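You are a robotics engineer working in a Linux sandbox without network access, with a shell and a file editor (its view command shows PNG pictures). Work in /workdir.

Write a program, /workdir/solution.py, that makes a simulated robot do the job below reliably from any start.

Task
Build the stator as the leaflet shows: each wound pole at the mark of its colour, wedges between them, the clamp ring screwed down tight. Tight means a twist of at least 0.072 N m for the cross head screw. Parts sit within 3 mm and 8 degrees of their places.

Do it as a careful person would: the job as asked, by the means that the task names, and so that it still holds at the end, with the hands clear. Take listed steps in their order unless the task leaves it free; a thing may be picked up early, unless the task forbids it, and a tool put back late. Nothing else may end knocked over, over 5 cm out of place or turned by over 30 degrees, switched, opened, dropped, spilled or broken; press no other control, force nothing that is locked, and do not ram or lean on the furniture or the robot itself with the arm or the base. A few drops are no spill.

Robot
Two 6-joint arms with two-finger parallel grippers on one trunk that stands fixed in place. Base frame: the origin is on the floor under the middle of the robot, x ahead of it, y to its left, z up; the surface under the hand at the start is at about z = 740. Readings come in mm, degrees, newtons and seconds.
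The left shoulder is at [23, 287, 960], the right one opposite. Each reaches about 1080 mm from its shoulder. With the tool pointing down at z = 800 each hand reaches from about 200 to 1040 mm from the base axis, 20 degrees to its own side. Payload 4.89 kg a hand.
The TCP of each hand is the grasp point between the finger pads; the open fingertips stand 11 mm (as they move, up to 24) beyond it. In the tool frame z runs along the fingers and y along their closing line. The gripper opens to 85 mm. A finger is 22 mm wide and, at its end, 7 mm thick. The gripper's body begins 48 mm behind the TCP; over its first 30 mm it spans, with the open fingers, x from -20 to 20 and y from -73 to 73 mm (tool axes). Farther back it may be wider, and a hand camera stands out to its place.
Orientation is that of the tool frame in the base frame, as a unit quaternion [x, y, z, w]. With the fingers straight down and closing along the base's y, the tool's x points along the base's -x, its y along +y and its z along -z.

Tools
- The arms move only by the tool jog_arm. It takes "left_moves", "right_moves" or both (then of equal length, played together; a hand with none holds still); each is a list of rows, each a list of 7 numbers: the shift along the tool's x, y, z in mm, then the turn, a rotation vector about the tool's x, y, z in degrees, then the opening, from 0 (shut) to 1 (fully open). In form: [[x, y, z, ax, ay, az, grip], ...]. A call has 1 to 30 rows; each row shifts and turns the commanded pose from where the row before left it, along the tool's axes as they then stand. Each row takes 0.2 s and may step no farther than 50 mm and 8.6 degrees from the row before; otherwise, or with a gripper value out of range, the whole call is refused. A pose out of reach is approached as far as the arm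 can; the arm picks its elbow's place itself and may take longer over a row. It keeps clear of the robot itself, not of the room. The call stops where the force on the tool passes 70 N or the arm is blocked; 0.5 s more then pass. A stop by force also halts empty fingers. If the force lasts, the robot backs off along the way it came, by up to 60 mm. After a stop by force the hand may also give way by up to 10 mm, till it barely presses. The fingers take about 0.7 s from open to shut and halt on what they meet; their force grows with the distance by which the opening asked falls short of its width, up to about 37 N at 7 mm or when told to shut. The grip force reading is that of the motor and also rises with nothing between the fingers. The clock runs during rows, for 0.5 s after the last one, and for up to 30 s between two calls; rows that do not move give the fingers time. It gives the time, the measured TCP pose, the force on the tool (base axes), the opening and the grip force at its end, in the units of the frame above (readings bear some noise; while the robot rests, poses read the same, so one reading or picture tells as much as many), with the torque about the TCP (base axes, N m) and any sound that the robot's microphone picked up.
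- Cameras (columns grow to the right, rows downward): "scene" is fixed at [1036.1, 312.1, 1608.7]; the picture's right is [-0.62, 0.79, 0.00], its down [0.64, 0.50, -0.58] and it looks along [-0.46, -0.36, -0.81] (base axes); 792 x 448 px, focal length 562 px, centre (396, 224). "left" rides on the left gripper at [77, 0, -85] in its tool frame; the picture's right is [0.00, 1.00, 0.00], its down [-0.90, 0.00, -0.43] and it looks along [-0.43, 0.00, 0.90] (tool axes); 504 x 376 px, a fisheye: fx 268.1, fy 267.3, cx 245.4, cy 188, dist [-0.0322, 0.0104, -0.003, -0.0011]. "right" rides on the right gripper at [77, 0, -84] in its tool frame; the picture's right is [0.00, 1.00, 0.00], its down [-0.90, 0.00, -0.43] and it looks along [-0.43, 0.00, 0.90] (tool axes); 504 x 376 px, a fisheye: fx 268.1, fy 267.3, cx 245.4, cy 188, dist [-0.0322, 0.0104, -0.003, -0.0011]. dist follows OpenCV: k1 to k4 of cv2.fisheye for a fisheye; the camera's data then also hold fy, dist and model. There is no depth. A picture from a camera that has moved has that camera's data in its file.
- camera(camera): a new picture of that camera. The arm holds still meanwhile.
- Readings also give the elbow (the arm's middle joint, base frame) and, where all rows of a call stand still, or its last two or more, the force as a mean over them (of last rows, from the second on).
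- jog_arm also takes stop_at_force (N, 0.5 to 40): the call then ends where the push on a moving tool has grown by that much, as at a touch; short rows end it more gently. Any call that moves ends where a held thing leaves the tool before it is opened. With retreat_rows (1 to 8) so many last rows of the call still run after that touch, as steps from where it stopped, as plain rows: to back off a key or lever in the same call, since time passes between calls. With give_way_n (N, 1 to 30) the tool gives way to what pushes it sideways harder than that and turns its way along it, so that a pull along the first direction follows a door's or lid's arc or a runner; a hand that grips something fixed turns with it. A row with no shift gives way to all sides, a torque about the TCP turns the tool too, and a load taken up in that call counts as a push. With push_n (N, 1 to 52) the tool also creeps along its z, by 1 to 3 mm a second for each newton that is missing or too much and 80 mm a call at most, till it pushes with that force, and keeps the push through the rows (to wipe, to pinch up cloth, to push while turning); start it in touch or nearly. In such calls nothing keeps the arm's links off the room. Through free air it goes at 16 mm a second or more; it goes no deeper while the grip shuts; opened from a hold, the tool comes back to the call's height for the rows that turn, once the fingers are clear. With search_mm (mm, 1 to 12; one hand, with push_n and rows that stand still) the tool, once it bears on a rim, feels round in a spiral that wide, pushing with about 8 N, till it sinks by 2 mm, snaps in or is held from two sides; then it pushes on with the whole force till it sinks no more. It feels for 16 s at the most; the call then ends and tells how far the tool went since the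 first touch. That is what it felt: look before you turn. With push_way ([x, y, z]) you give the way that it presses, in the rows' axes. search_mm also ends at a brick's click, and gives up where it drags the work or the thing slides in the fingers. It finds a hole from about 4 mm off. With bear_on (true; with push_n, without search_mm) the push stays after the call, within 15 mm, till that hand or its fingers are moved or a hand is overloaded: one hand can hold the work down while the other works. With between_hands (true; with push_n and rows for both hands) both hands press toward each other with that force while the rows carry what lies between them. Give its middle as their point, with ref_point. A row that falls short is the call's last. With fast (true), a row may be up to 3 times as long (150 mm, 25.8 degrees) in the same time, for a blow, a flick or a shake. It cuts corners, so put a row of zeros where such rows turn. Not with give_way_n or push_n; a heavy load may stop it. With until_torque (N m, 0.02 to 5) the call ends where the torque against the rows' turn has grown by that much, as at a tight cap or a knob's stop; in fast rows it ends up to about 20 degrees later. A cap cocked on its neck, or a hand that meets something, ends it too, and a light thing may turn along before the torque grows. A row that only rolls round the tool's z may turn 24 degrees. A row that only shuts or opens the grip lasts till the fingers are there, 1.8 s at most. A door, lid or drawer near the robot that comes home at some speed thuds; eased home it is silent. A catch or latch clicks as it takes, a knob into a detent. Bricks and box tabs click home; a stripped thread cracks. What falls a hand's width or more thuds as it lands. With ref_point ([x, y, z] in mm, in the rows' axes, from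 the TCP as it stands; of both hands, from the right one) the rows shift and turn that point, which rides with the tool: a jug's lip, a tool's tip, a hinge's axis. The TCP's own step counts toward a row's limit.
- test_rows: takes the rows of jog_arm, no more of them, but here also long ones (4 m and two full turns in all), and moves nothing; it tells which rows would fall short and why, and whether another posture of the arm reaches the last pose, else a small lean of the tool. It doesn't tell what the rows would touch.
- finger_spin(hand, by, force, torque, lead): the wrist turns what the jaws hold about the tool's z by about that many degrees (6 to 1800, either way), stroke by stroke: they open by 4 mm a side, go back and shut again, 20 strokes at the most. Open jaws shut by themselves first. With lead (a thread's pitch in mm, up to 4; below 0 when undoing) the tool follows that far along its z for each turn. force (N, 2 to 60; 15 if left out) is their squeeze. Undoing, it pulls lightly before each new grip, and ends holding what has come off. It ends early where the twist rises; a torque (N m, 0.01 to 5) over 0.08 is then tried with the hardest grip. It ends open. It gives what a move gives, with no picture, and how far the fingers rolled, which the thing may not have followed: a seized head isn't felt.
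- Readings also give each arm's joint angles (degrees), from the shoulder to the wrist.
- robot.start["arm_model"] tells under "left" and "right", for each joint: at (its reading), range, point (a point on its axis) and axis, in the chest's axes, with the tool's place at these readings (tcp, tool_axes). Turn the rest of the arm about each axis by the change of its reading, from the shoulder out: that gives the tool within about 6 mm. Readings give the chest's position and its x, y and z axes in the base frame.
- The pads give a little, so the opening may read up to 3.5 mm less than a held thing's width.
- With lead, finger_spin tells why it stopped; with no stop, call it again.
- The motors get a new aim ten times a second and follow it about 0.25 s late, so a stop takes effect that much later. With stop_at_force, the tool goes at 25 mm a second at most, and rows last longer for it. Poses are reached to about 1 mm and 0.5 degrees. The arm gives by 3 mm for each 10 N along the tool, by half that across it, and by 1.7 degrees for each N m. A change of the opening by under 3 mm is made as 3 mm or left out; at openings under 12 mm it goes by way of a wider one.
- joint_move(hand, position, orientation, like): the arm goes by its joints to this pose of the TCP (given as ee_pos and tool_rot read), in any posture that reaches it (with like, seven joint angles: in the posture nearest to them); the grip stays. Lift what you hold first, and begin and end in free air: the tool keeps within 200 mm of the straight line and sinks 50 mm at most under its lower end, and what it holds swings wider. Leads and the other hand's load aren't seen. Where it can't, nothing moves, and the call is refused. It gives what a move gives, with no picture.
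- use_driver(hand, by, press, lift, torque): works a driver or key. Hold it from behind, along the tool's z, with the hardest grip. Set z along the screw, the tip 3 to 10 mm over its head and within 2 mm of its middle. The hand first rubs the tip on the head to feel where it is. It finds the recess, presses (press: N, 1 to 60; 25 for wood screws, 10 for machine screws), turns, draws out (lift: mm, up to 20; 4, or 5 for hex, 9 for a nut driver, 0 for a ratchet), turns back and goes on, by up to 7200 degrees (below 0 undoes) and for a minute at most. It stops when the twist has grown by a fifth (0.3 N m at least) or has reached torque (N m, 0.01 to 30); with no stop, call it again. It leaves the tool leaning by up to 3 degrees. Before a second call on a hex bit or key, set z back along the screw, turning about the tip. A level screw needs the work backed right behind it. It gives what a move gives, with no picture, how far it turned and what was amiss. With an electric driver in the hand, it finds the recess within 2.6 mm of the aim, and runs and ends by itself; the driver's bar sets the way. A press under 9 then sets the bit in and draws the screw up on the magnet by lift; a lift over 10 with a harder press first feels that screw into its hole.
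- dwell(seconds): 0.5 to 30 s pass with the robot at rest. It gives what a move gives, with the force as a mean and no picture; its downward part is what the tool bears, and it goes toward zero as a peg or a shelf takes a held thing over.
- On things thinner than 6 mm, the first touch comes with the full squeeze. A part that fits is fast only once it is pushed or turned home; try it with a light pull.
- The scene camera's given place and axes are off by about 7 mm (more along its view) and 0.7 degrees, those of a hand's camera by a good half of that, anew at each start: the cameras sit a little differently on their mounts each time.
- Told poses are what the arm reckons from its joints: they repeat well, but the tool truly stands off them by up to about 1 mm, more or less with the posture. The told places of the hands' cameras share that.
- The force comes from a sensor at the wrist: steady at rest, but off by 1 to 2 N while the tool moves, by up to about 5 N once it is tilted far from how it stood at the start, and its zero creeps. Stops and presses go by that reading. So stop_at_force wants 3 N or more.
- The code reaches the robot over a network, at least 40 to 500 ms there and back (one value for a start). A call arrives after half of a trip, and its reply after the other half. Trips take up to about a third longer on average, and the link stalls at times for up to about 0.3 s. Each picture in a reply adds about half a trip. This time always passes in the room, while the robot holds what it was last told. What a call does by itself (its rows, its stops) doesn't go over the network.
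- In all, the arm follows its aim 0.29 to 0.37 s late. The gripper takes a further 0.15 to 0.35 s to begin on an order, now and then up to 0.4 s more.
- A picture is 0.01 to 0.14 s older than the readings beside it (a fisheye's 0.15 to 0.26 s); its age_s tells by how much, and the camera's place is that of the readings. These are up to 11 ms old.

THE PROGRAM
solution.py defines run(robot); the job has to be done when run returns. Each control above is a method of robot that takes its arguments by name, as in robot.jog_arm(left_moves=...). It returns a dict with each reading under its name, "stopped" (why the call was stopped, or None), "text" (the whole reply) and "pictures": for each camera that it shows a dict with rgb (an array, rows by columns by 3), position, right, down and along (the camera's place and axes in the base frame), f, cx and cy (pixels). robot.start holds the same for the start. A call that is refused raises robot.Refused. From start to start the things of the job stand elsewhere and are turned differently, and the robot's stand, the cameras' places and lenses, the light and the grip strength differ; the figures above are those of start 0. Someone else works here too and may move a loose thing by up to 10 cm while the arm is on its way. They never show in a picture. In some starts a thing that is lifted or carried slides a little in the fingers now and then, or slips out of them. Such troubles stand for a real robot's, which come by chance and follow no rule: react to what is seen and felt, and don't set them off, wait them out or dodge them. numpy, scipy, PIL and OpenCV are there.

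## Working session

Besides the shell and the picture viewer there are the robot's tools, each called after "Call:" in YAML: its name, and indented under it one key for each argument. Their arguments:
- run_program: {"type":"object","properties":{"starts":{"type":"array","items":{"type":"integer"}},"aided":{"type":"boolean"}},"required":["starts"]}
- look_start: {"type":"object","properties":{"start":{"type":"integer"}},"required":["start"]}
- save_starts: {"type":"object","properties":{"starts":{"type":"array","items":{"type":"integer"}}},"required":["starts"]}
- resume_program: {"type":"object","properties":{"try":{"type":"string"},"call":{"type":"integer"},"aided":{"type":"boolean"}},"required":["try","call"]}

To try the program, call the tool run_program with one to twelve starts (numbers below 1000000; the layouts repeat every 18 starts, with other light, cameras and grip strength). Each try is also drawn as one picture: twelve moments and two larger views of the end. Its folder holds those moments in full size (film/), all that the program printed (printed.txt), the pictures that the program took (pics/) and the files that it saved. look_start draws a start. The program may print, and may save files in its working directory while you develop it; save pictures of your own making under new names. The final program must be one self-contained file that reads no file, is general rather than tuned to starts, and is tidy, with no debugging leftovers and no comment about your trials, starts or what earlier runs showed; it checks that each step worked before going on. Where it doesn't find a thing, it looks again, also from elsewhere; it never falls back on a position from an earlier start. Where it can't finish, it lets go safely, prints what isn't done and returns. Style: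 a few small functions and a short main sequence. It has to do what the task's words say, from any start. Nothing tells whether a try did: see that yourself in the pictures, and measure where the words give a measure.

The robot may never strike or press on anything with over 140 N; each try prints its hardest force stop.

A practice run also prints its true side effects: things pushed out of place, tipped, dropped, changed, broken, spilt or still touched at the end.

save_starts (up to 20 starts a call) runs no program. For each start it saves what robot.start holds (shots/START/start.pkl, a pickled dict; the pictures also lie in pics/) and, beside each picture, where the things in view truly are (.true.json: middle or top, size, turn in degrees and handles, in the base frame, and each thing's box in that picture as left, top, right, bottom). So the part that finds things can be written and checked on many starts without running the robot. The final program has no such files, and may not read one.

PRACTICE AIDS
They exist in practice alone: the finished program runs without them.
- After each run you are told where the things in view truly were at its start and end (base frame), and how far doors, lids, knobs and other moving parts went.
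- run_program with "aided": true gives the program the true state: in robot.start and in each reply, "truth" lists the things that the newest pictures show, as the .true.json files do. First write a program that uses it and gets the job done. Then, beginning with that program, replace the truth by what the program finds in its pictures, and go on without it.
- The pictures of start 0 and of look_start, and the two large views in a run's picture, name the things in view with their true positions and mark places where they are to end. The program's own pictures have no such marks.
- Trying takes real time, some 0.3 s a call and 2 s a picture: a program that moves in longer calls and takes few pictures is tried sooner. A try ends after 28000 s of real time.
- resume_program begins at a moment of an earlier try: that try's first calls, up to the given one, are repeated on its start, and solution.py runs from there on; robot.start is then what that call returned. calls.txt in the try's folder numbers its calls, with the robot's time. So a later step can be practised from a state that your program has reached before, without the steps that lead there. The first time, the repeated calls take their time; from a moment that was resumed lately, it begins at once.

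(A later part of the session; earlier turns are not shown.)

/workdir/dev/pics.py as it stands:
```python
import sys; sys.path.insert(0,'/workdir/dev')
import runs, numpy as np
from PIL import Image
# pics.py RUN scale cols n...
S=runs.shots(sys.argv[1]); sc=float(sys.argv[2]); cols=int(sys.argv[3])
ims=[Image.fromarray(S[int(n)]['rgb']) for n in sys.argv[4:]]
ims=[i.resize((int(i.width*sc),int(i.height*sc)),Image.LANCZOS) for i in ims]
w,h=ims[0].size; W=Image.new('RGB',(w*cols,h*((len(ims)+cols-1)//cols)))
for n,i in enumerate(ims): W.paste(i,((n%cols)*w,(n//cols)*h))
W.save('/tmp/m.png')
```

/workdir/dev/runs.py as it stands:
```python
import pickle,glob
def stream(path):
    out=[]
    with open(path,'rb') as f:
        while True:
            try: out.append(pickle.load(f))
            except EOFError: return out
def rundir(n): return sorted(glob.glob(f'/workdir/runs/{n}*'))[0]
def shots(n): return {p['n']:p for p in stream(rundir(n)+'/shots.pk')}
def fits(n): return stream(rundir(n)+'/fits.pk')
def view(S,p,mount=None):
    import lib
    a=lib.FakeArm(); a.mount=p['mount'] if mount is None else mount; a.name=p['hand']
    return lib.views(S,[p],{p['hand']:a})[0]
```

```bash
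cd /workdir; for r in 4037 4043; do echo == $r; grep -E 'FALLEN|EXP|FAILURE|SEAT wedge|PLAN wedge|approach.*wedge|mv take' runs/044_start$r/log.txt | sed -n '/EXP drop wedge/,/clamp ring/p' | grep -E 'FALLEN|EXP|FAILURE|SEAT|None|, (60|75|90|105|120),|w [0-9.]+ stop' | uniq -f2 | sed 's/FIT //; s/true slot wedg//' | cut -c1-165 | head -48; done; grep -E 'FALLEN|EXP|FAILURE|PLAN' runs/044_start4043/log.txt | sed -n '/EXP drop blue/,/wedge/p' | uniq -f2 | cut -c1-170; grep -B12 'ring slipped' runs/044_start4037/log.txt | cut -c1-200
```

```text
== 4037
[467 1103s] EXP drop wedge [587.0, -60.0, 744.0] ([606.0, -66.0, 751.0], -136.0, 80)
[467 1103s] FAILURE dropped on purpose
[504 1171s] SEAT wedge ([-0.1, -0.4, -0.5], 0, [750.0, 805.0])
[518 1189s] EXP drop wedge [538.0, -15.0, 744.0] ([550.0, 5.0, 771.0], -90.0, 0)
[518 1189s] FAILURE dropped on purpose
[556 1264s] SEAT wedge ([-0.9, 0.7, -0.5], 0, [750.0, 805.0])
[570 1282s] EXP drop wedge [519.0, -26.0, 744.0] ([517.0, 32.0, 759.0], 17.0, 120)
[570 1282s] FAILURE dropped on purpose
[609 1354s] SEAT wedge ([-0.1, -1.5, -0.5], 0, [750.0, 805.0])
[620 1375s] FALLEN wedge pics [121, 122, 123] guess [544.0, 105.0, 745.0] 0.73 [541.2, 106.7, 753.4] head -93.0 tilt 73.0 |  d[-0.2, -1.7, -0.3] yaw -90.0 tilt 74 z 
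[620 1375s] PLAN wedge [543.0, 133.0, 746.0] ('left', 105, [420.0, -115.0, 740.0], [-31.0, 535.0, 778.0, 14.0, 25.0, 122.0])
[629 1407s] FAILURE the fingers did not get round the wedge
[654 1455s] FALLEN wedge pics [131, 132, 133] guess [608.0, -63.0, 745.0] 0.62 [604.8, -69.1, 750.1] head 138.0 tilt 101.0 |  d[1.1, 3.1, 0.8] yaw -136.0 tilt 80 z [
[654 1455s] PLAN wedge [625.0, -87.0, 755.0] ('right', 90, [396.0, -129.0, 745.0], [36.0, 514.0, 770.0, -10.0, -40.0, 105.0])
[658 1480s] PLAN wedge [624.0, -86.0, 755.0] None
[658 1480s] FAILURE no hand can take the wedge where it is needed
[684 1538s] FALLEN wedge pics [141, 142, 143] guess [604.0, -69.0, 745.0] 0.63 [604.6, -69.0, 749.4] head 137.0 tilt 100.0 |  d[1.3, 3.0, 1.6] yaw -136.0 tilt 80 z [
[684 1538s] PLAN wedge [625.0, -87.0, 754.0] ('right', 90, [396.0, -129.0, 745.0], [36.0, 515.0, 770.0, -10.0, -39.0, 105.0])
[688 1563s] PLAN wedge [624.0, -86.0, 754.0] None
[688 1563s] FAILURE no hand can take the wedge where it is needed
[714 1622s] FALLEN wedge pics [151, 152, 153] guess [604.0, -68.0, 745.0] 0.65 [604.3, -68.7, 749.6] head -43.0 tilt 81.0 |  d[1.6, 2.6, 1.3] yaw -136.0 tilt 80 z [7
[714 1622s] PLAN wedge [584.0, -50.0, 745.0] ('right', 75, [444.0, -101.0, 745.0], [18.0, 540.0, 774.0, 2.0, 6.0, 120.0])
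[718 1646s] PLAN wedge [584.0, -50.0, 745.0] ('right', 75, [444.0, -101.0, 745.0], [18.0, 539.0, 774.0, 2.0, 6.0, 119.0])
[741 1682s] FALLEN wedge pics [156, 157, 158] guess [420.0, -115.0, 745.0] 0.82 [419.8, -118.1, 745.3] head -152.0 tilt 90.0 |  d[-0.7, 0.1, -0.4] yaw 118.0 tilt 90 
[741 1682s] PLAN wedge [444.0, -105.0, 745.0] ('right', 105, [420.0, -115.0, 740.0], [20.0, 182.0, 767.0, -45.0, 6.0, 6.0])
[745 1706s] PLAN wedge [443.0, -105.0, 745.0] ('right', 105, [420.0, -115.0, 740.0], [21.0, 182.0, 767.0, -45.0, 5.0, 5.0])
[748 1709s] PLAN wedge [443.0, -106.0, 745.0] ('right', 105, [420.0, -115.0, 740.0], [21.0, 181.0, 767.0, -45.0, 5.0, 5.0])
[777 1748s] FALLEN wedge pics [164, 165, 166] guess [420.0, -115.0, 768.0] 0.74 [423.1, -114.6, 767.5] head -90.0 tilt 0.0 |  d[-0.2, -0.4, -0.5] yaw -10.0 tilt 0 z 
[848 1863s] SEAT wedge ([-0.0, -1.5, -0.5], 0, [750.0, 805.0])
[852 1867s] FAILURE the wedge is not where it was
[877 1920s] FALLEN wedge pics [186, 187, 188] guess [542.0, 104.0, 747.0] 0.73 [541.9, 106.4, 753.4] head -93.0 tilt 75.0 |  d[0.1, -1.3, -0.3] yaw -90.0 tilt 74 z [
[877 1920s] PLAN wedge [543.0, 133.0, 746.0] ('left', 75, [638.0, -288.0, 747.0], [-20.0, 459.0, 777.0, -1.0, 0.0, 108.0])
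[881 1941s] PLAN wedge [544.0, 133.0, 746.0] ('left', 75, [638.0, -288.0, 747.0], [-20.0, 459.0, 777.0, -1.0, 0.0, 108.0])
[886 1951s] FAILURE the fingers did not get round the wedge
[906 1992s] FAILURE the wedge is not where it was
[931 2041s] FALLEN wedge pics [203, 204, 205] guess [517.0, 27.0, 772.0] 0.56 [522.4, 32.1, 755.7] head -87.0 tilt 74.0 |  d[-5.3, -0.1, 3.2] yaw 17.0 tilt 120 z [73
[931 2041s] PLAN wedge [521.0, 58.0, 748.0] None
[940 2074s] FALLEN wedge pics [206, 207, 208] guess [541.0, 106.0, 745.0] 0.71 [543.3, 106.3, 751.9] head -93.0 tilt 74.0 |  d[-0.3, -1.3, 1.2] yaw -90.0 tilt 74 z [
[940 2074s] PLAN wedge [545.0, 133.0, 744.0] ('left', 105, [420.0, -115.0, 740.0], [-31.0, 538.0, 777.0, 14.0, 25.0, 122.0])
[944 2098s] PLAN wedge [545.0, 134.0, 744.0] ('left', 105, [420.0, -115.0, 740.0], [-31.0, 536.0, 777.0, 14.0, 25.0, 121.0])
[949 2107s] FAILURE the fingers did not get round the wedge
[974 2154s] FALLEN wedge pics [216, 217, 218] guess [520.0, 29.0, 771.0] 0.66 [516.2, 30.2, 749.9] head 91.0 tilt 118.0 |  d[0.7, 1.8, 9.1] yaw 17.0 tilt 120 z [734.
[974 2154s] PLAN wedge [517.0, 6.0, 763.0] None
[983 2185s] FALLEN wedge pics [219, 220, 221] guess [545.0, 105.0, 745.0] 0.73 [543.6, 106.1, 752.5] head -93.0 tilt 74.0 |  d[0.4, -1.0, 0.6] yaw -90.0 tilt 74 z [7
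[983 2185s] PLAN wedge [545.0, 133.0, 745.0] ('left', 105, [420.0, -115.0, 740.0], [-31.0, 541.0, 777.0, 15.0, 26.0, 123.0])
[987 2209s] PLAN wedge [545.0, 135.0, 745.0] ('left', 105, [420.0, -115.0, 740.0], [-31.0, 540.0, 777.0, 15.0, 26.0, 122.0])
[992 2218s] FAILURE the fingers did not get round the wedge
[1016 2267s] FALLEN wedge pics [229, 230, 231] guess [517.0, 32.0, 772.0] 0.64 [516.6, 30.1, 749.4] head 92.0 tilt 115.0 |  d[0.4, 1.9, 9.5] yaw 17.0 tilt 120 z [734
== 4043
[532 1372s] EXP drop wedge [812.0, -112.0, 744.0] ([781.0, -98.0, 745.0], -79.0, 90)
[532 1372s] FAILURE dropped on purpose
[557 1425s] FALLEN wedge pics [126, 127, 128] guess [782.0, -97.0, 745.0] 0.77 [782.0, -97.6, 746.8] head -169.0 tilt 91.0 |  d[-1.0, -0.3, -1.8] yaw -79.0 tilt 90 z
[557 1425s] PLAN wedge [809.0, -92.0, 747.0] ('right', 90, [684.0, 230.0, 745.0], [10.0, 664.0, 766.0, -1.0, 14.0, 91.0])
[561 1452s] PLAN wedge [810.0, -94.0, 747.0] ('right', 90, [684.0, 230.0, 745.0], [10.0, 664.0, 766.0, -1.0, 14.0, 90.0])
[591 1502s] FALLEN wedge pics [131, 132, 133] guess [661.0, 216.0, 745.0] 0.79 [658.1, 219.5, 746.6] head -150.0 tilt 91.0 |  d[-0.2, -2.4, -1.7] yaw -60.0 tilt 90 z
[591 1502s] PLAN wedge [682.0, 233.0, 747.0] ('left', 105, [661.0, 216.0, 740.0], [-20.0, 420.0, 768.0, -35.0, 33.0, 40.0])
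[595 1529s] PLAN wedge [681.0, 233.0, 747.0] ('left', 105, [661.0, 216.0, 740.0], [-20.0, 419.0, 768.0, -35.0, 33.0, 39.0])
[600 1537s] FAILURE the fingers did not get round the wedge
[637 1611s] SEAT wedge ([-0.7, -1.9, -0.5], 0, [750.0, 805.0])
[654 1635s] EXP drop wedge [767.0, -162.0, 744.0] ([794.0, -200.0, 771.0], 0.0, 0)
[654 1635s] FAILURE dropped on purpose
[693 1718s] SEAT wedge ([-1.7, -1.0, -0.5], 0, [750.0, 805.0])
[702 1732s] FALLEN wedge pics [155, 156, 157] guess [613.0, -167.0, 745.0] 0.75 [614.4, -167.5, 747.2] head 30.0 tilt 89.0 |  d[-0.3, -0.6, -2.2] yaw 120.0 tilt 90 z
[702 1732s] PLAN wedge [590.0, -181.0, 747.0] ('right', 105, [667.0, 126.0, 740.0], [16.0, 713.0, 769.0, 44.0, -10.0, 9.0])
[706 1757s] PLAN wedge [593.0, -180.0, 747.0] ('right', 105, [667.0, 126.0, 740.0], [16.0, 716.0, 769.0, 44.0, -10.0, 9.0])
[711 1765s] FAILURE the fingers did not get round the wedge
[752 1838s] EXP drop wedge [777.0, -181.0, 744.0] ([794.0, -200.0, 771.0], 0.0, 0)
[752 1838s] FAILURE dropped on purpose
[788 1916s] SEAT wedge ([-1.7, -1.9, -0.5], 0, [750.0, 805.0])
[797 1931s] FALLEN wedge pics [178, 179, 180] guess [613.0, -167.0, 745.0] 0.76 [614.4, -167.2, 745.3] head 30.0 tilt 90.0 |  d[-1.4, 0.2, -0.4] yaw 120.0 tilt 90 z 
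[797 1931s] PLAN wedge [591.0, -181.0, 745.0] ('right', 105, [667.0, 126.0, 740.0], [16.0, 717.0, 767.0, 44.0, -9.0, 10.0])
[801 1958s] PLAN wedge [592.0, -180.0, 745.0] ('right', 105, [667.0, 126.0, 740.0], [16.0, 718.0, 767.0, 44.0, -9.0, 10.0])
[827 2004s] FALLEN wedge pics [183, 184, 185] guess [667.0, 126.0, 768.0] 0.71 [665.6, 132.0, 768.2] head -28.0 tilt 1.0 |  d[0.5, -2.1, -1.2] yaw 133.0 tilt 0 z [74
[847 2051s] SEAT wedge ([-0.7, -1.1, -0.5], 0, [750.0, 805.0])
[851 2059s] FAILURE the wedge is not where it was
[877 2115s] FALLEN wedge pics [195, 196, 197] guess [749.0, -224.0, 745.0] 0.73 [744.1, -221.9, 762.8] head -108.0 tilt 90.0 |  d[-1.2, -0.0, -1.9] yaw -19.0 tilt 90
[877 2115s] PLAN wedge [753.0, -196.0, 763.0] ('right', 105, [667.0, 126.0, 740.0], [-11.0, 509.0, 784.0, -9.0, 45.0, 80.0])
[881 2142s] PLAN wedge [754.0, -198.0, 763.0] ('right', 105, [667.0, 126.0, 740.0], [-11.0, 505.0, 784.0, -10.0, 44.0, 77.0])
[887 2152s] FAILURE the fingers did not get round the wedge
[913 2205s] FALLEN wedge pics [205, 206, 207] guess [748.0, -222.0, 745.0] 0.74 [746.0, -222.3, 762.4] head -107.0 tilt 90.0 |  d[-1.1, -0.6, -1.5] yaw -17.0 tilt 90
[913 2205s] PLAN wedge [754.0, -196.0, 763.0] ('right', 105, [667.0, 126.0, 740.0], [-11.0, 514.0, 784.0, -8.0, 45.0, 81.0])
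[917 2231s] PLAN wedge [755.0, -200.0, 763.0] ('right', 105, [667.0, 126.0, 740.0], [-11.0, 510.0, 784.0, -9.0, 45.0, 80.0])
[923 2241s] FAILURE the fingers did not get round the wedge
[949 2296s] FALLEN wedge pics [215, 216, 217] guess [642.0, 209.0, 772.0] 0.75 [658.5, 219.9, 745.3] head -151.0 tilt 90.0 |  d[-0.5, -2.9, -0.4] yaw -61.0 tilt 90 z
[949 2296s] PLAN wedge [683.0, 233.0, 745.0] ('left', 105, [667.0, 126.0, 740.0], [-19.0, 423.0, 767.0, -34.0, 32.0, 39.0])
[953 2316s] PLAN wedge [683.0, 234.0, 745.0] ('left', 75, [690.0, 140.0, 745.0], [-11.0, 472.0, 768.0, -12.0, 9.0, 38.0])
[956 2319s] PLAN wedge [683.0, 234.0, 745.0] ('left', 90, [694.0, 126.0, 745.0], [-15.0, 440.0, 769.0, -23.0, 20.0, 39.0])
[979 2356s] FALLEN wedge pics [221, 222, 223] guess [667.0, 126.0, 745.0] 0.76 [665.2, 124.4, 745.3] head -180.0 tilt 90.0 |  d[-0.2, -2.3, -0.4] yaw -90.0 tilt 90 z
[979 2356s] PLAN wedge [693.0, 124.0, 745.0] ('left', 105, [667.0, 126.0, 740.0], [-21.0, 420.0, 767.0, -43.0, 15.0, 15.0])
[983 2384s] PLAN wedge [693.0, 125.0, 745.0] ('left', 105, [667.0, 126.0, 740.0], [-20.0, 420.0, 767.0, -43.0, 14.0, 15.0])
[1006 2426s] FALLEN wedge pics [226, 227, 228] guess [667.0, 126.0, 768.0] 0.68 [670.5, 126.5, 767.9] head -135.0 tilt 0.0 |  d[-0.6, -2.5, -0.9] yaw 14.0 tilt 0 z [
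[1026 2477s] SEAT wedge ([-0.7, -1.1, -0.5], 0, [750.0, 805.0])
[1035 2491s] FALLEN wedge pics [231, 232, 233] guess [657.0, 220.0, 745.0] 0.11 [660.9, 214.9, 746.5] head 89.0 tilt 89.0  23s
[1035 2491s] FAILURE the wedge is not where it seemed
[1059 2564s] FALLEN wedge pics [240, 241, 242] guess [753.0, -226.0, 745.0] 0.73 [748.4, -222.6, 762.1] head -106.0 tilt 90.0 |  d[-1.5, -0.4, -1.1] yaw -16.0 tilt 9
[1059 2564s] PLAN wedge [756.0, -196.0, 762.0] ('right', 60, [647.0, 240.0, 745.0], [5.0, 596.0, 783.0, -1.0, -0.0, 69.0])
[1063 2592s] PLAN wedge [757.0, -196.0, 762.0] ('right', 60, [647.0, 240.0, 745.0], [5.0, 596.0, 783.0, -1.0, -0.0, 69.0])
[309 714s] EXP drop blue pole [839.0, 339.0, 740.0] ([879.0, 407.0, 756.0], -159.0, 90)
[309 714s] FAILURE dropped on purpose
[325 740s] PLAN blue pole [709.0, 182.0, 740.0] ('right', 0, [830.0, -10.0, 750.0], [34.0, 775.0, 810.0, -0.0, 0.0, 30.0])
[329 766s] PLAN blue pole [712.0, 180.0, 740.0] ('right', 0, [830.0, -10.0, 750.0], [34.0, 776.0, 810.0, -0.0, 0.0, 28.0])
[354 814s] FALLEN blue pole pics [70, 71, 72] guess [793.0, -6.0, 756.0] 0.27 [795.2, -10.2, 746.5] head -88.0 tilt 84.0  45s
[354 814s] FAILURE the blue pole is not where it seemed
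[379 906s] FALLEN blue pole pics [79, 80, 81] guess [881.0, 410.0, 756.0] 0.50 [880.6, 411.1, 759.1] head 111.0 tilt 86.0 | true blue woun d[-0.4, -3.6, -3.1] yaw -159.0 
[379 906s] PLAN blue pole [891.0, 384.0, 757.0] ('left', 30, [901.0, 32.0, 750.0], [27.0, 648.0, 769.0, 6.0, -56.0, 80.0])
[383 942s] PLAN blue pole [889.0, 386.0, 757.0] ('left', 30, [901.0, 32.0, 750.0], [27.0, 644.0, 769.0, 6.0, -56.0, 80.0])
[386 946s] FAILURE the fingers did not get round the blue pole
[411 1003s] FALLEN blue pole pics [89, 90, 91] guess [880.0, 411.0, 756.0] 0.50 [880.4, 411.3, 756.8] head 111.0 tilt 92.0 | true blue woun d[-0.2, -3.8, -0.8] yaw -159.0
[411 1003s] PLAN blue pole [891.0, 384.0, 758.0] ('left', 45, [661.0, 216.0, 740.0], [25.0, 648.0, 768.0, 1.0, -47.0, 85.0])
[415 1038s] PLAN blue pole [890.0, 384.0, 758.0] ('left', 45, [661.0, 216.0, 740.0], [25.0, 646.0, 768.0, 1.0, -47.0, 85.0])
[418 1043s] FAILURE the fingers did not get round the blue pole
[443 1106s] FALLEN blue pole pics [99, 100, 101] guess [794.0, -7.0, 756.0] 0.28 [793.4, -8.0, 751.4] head -82.0 tilt 81.0  48s
[443 1106s] FAILURE the blue pole is not where it seemed
[469 1200s] FALLEN blue pole pics [108, 109, 110] guess [885.0, 398.0, 756.0] 0.49 [880.9, 411.8, 757.7] head 111.0 tilt 89.0 | true blue woun d[0.3, -4.3, -1.5] yaw -159
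[469 1200s] PLAN blue pole [892.0, 384.0, 757.0] ('left', 45, [661.0, 216.0, 740.0], [24.0, 637.0, 770.0, -3.0, -44.0, 86.0])
[473 1235s] PLAN blue pole [891.0, 385.0, 757.0] ('left', 45, [661.0, 216.0, 740.0], [24.0, 629.0, 770.0, -5.0, -44.0, 89.0])
[495 1273s] FALLEN blue pole pics [113, 114, 115] guess [661.0, 216.0, 770.0] 0.45 [662.2, 219.3, 771.8] head -136.0 tilt 1.0 | true blue woun d[0.0, -1.9, -3.8] yaw 151.
[495 1273s] PLAN blue pole [662.0, 220.0, 742.0] ('left', 15, [901.0, 32.0, 750.0], [-12.0, 510.0, 815.0, -5.0, 15.0, 72.0])
[499 1308s] PLAN blue pole [661.0, 219.0, 742.0] ('left', 15, [901.0, 32.0, 750.0], [-12.0, 510.0, 815.0, -5.0, 15.0, 73.0])
[516 1343s] PLAN wedge [794.0, -149.0, 744.0] ('right', 0.0, [844.0, -27.0, 750.0], [10.0, 671.0, 811.0, -0.0, 0.0, 79.0])
[1199 2729s] PLAN clamp ring [493.0, -202.0, 740.0] ('right', 10.0, [710.0, -115.0, 788.0], [11.0, 294.0, 769.0, -7.0, 8.0, 48.0])
[1200 2731s]   mv travel/jog l 3  [416.7, -119.4, 930.5] F [-0.9, -0.2, -0.3] Mz -0.03 w 20.4  
[1201 2736s]   mv travel/jog l 21  [349.5, 400.4, 1147.6] F [-0.4, -1.3, -0.3] Mz -0.02 w 20.4  
[1202 2737s]   mv fingers/jog r 1  [352.2, -400.2, 1151.1] F [0.9, 0.0, 1.5] Mz 0.01 w 30.0  
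[1203 2740s]   mv travel/jog r 9  [435.8, -182.8, 930.0] F [0.6, -1.1, 0.7] Mz 0.03 w 30.0  
[1204 2741s]   mv travel/jog r 3  [436.1, -182.4, 817.6] F [0.9, -0.2, 1.0] Mz 0.04 w 30.0  
[1205 2741s] FIT bring/approach clamp ring pic [285] 0.73->0.74 d [0.3, -0.1, 0.0, 0.0, 0.0, 0.1] at [493.6, -202.5, 740.0] -60 | true clamp rin d[14.6, -0.3, 0.0] yaw -120.0 tilt 0 z [740.0, 750.0]
[1205 2741s] PLAN clamp ring [494.0, -202.0, 740.0] ('right', 10.0, [710.0, -115.0, 788.0], [11.0, 294.0, 769.0, -7.0, 8.0, 49.0])
[1206 2743s]   mv take/jog r 1  [438.5, -178.8, 793.8] F [1.2, -0.1, 1.3] Mz 0.05 w 30.0  
[1207 2745s]   mv take/jog r 9 {'stop_at_force': 5} [440.9, -174.9, 769.1] F [1.1, -0.7, 1.4] Mz 0.05 w 30.0  
[1208 2747s]   mv fingers/jog r 1  [440.9, -175.0, 769.3] F [0.9, -1.4, 1.4] Mz 0.0 w 13.3  
[1209 2748s]   mv take/jog r 3  [441.1, -174.8, 794.1] F [1.2, -0.1, 0.1] Mz 0.05 w 0.0 stopped in row 3 (right hand): the held thing left the tool; the commanded pose is now the measured one 
[1209 2748s] FAILURE the clamp ring slipped out of the fingers
```

```bash
cd /workdir; sed -n '/^\[383 /,/^\[386 /p;/^\[415 /,/^\[418 /p' runs/044_start4043/log.txt | cut -c1-250; python3 dev/pics.py 044_start4043 1.0 3 79 80 81 82 92 111; grep CAL runs/044_start4043/log.txt
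```

```text
[383 942s] FIT bring/approach blue pole pic [82] 0.21->0.45 d [-1.8, 2.3, -0.0, 0.0, -0.0, 0.6] at [889.5, 385.9, 757.1] -158 | true blue woun d[1.7, -5.8, -3.1] yaw -159.0 tilt 90 z [740.0, 772.0]
[383 942s] PLAN blue pole [889.0, 386.0, 757.0] ('left', 30, [901.0, 32.0, 750.0], [27.0, 644.0, 769.0, 6.0, -56.0, 80.0])
[384 943s]   mv take/jog l 1  [855.3, 477.4, 794.0] F [-1.6, 5.8, 23.4] Mz 0.23 w 29.1  
[385 944s]   mv take/jog l 12 {'stop_at_force': 5} [857.0, 474.8, 794.3] F [-1.5, -1.6, 5.1] Mz 0.13 w 28.3 stopped in row 3 (left hand): the force on the tool changed by as much as was asked; the commanded pose now li 
[386 946s]   mv take/jog l 2  [840.2, 512.5, 820.7] F [0.0, 0.0, 0.9] Mz 0.01 w 28.1  
[415 1038s] FIT bring/approach blue pole pic [92] 0.28->0.47 d [-1.0, 0.4, 0.0, -0.0, -0.0, 0.3] at [890.2, 384.2, 757.6] -158 | true blue woun d[0.9, -4.1, -0.8] yaw -159.0 tilt 90 z [740.0, 772.0]
[415 1038s] PLAN blue pole [890.0, 384.0, 758.0] ('left', 45, [661.0, 216.0, 740.0], [25.0, 646.0, 768.0, 1.0, -47.0, 85.0])
[416 1040s]   mv take/jog l 1  [856.3, 467.1, 789.8] F [-1.6, -0.8, 15.5] Mz 0.11 w 28.1  
[417 1041s]   mv take/jog l 10 {'stop_at_force': 5} [857.2, 465.9, 789.5] F [0.3, -0.8, 3.8] Mz 0.09 w 28.1 stopped in row 3 (left hand): the force on the tool changed by as much as was asked; the commanded pose now li 
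[418 1043s]   mv take/jog l 3  [841.0, 500.5, 823.2] F [0.1, -1.8, 0.9] Mz 0.1 w 28.1  
[16 22s] CAL [864.3, 10.0, 740.0] 89.86 {'right': [-2.08, -1.69, -6.77, 0.02, -0.08, -0.19, 0.99, 1.01, 1.0], 'left': [2.27, -1.89, 1.22, -0.11, 0.09, 0.57, 0.98, 0.97, 1.05]}
[36 68s] CAL [865.7, 11.0, 740.0] 90.02 {'right': [-4.18, 2.11, -3.1, 0.34, 0.39, -0.22, 0.99, 1.01, 1.0], 'left': [0.91, -2.68, 3.84, -0.28, 0.29, 0.48, 0.98, 0.97, 1.05]}
```

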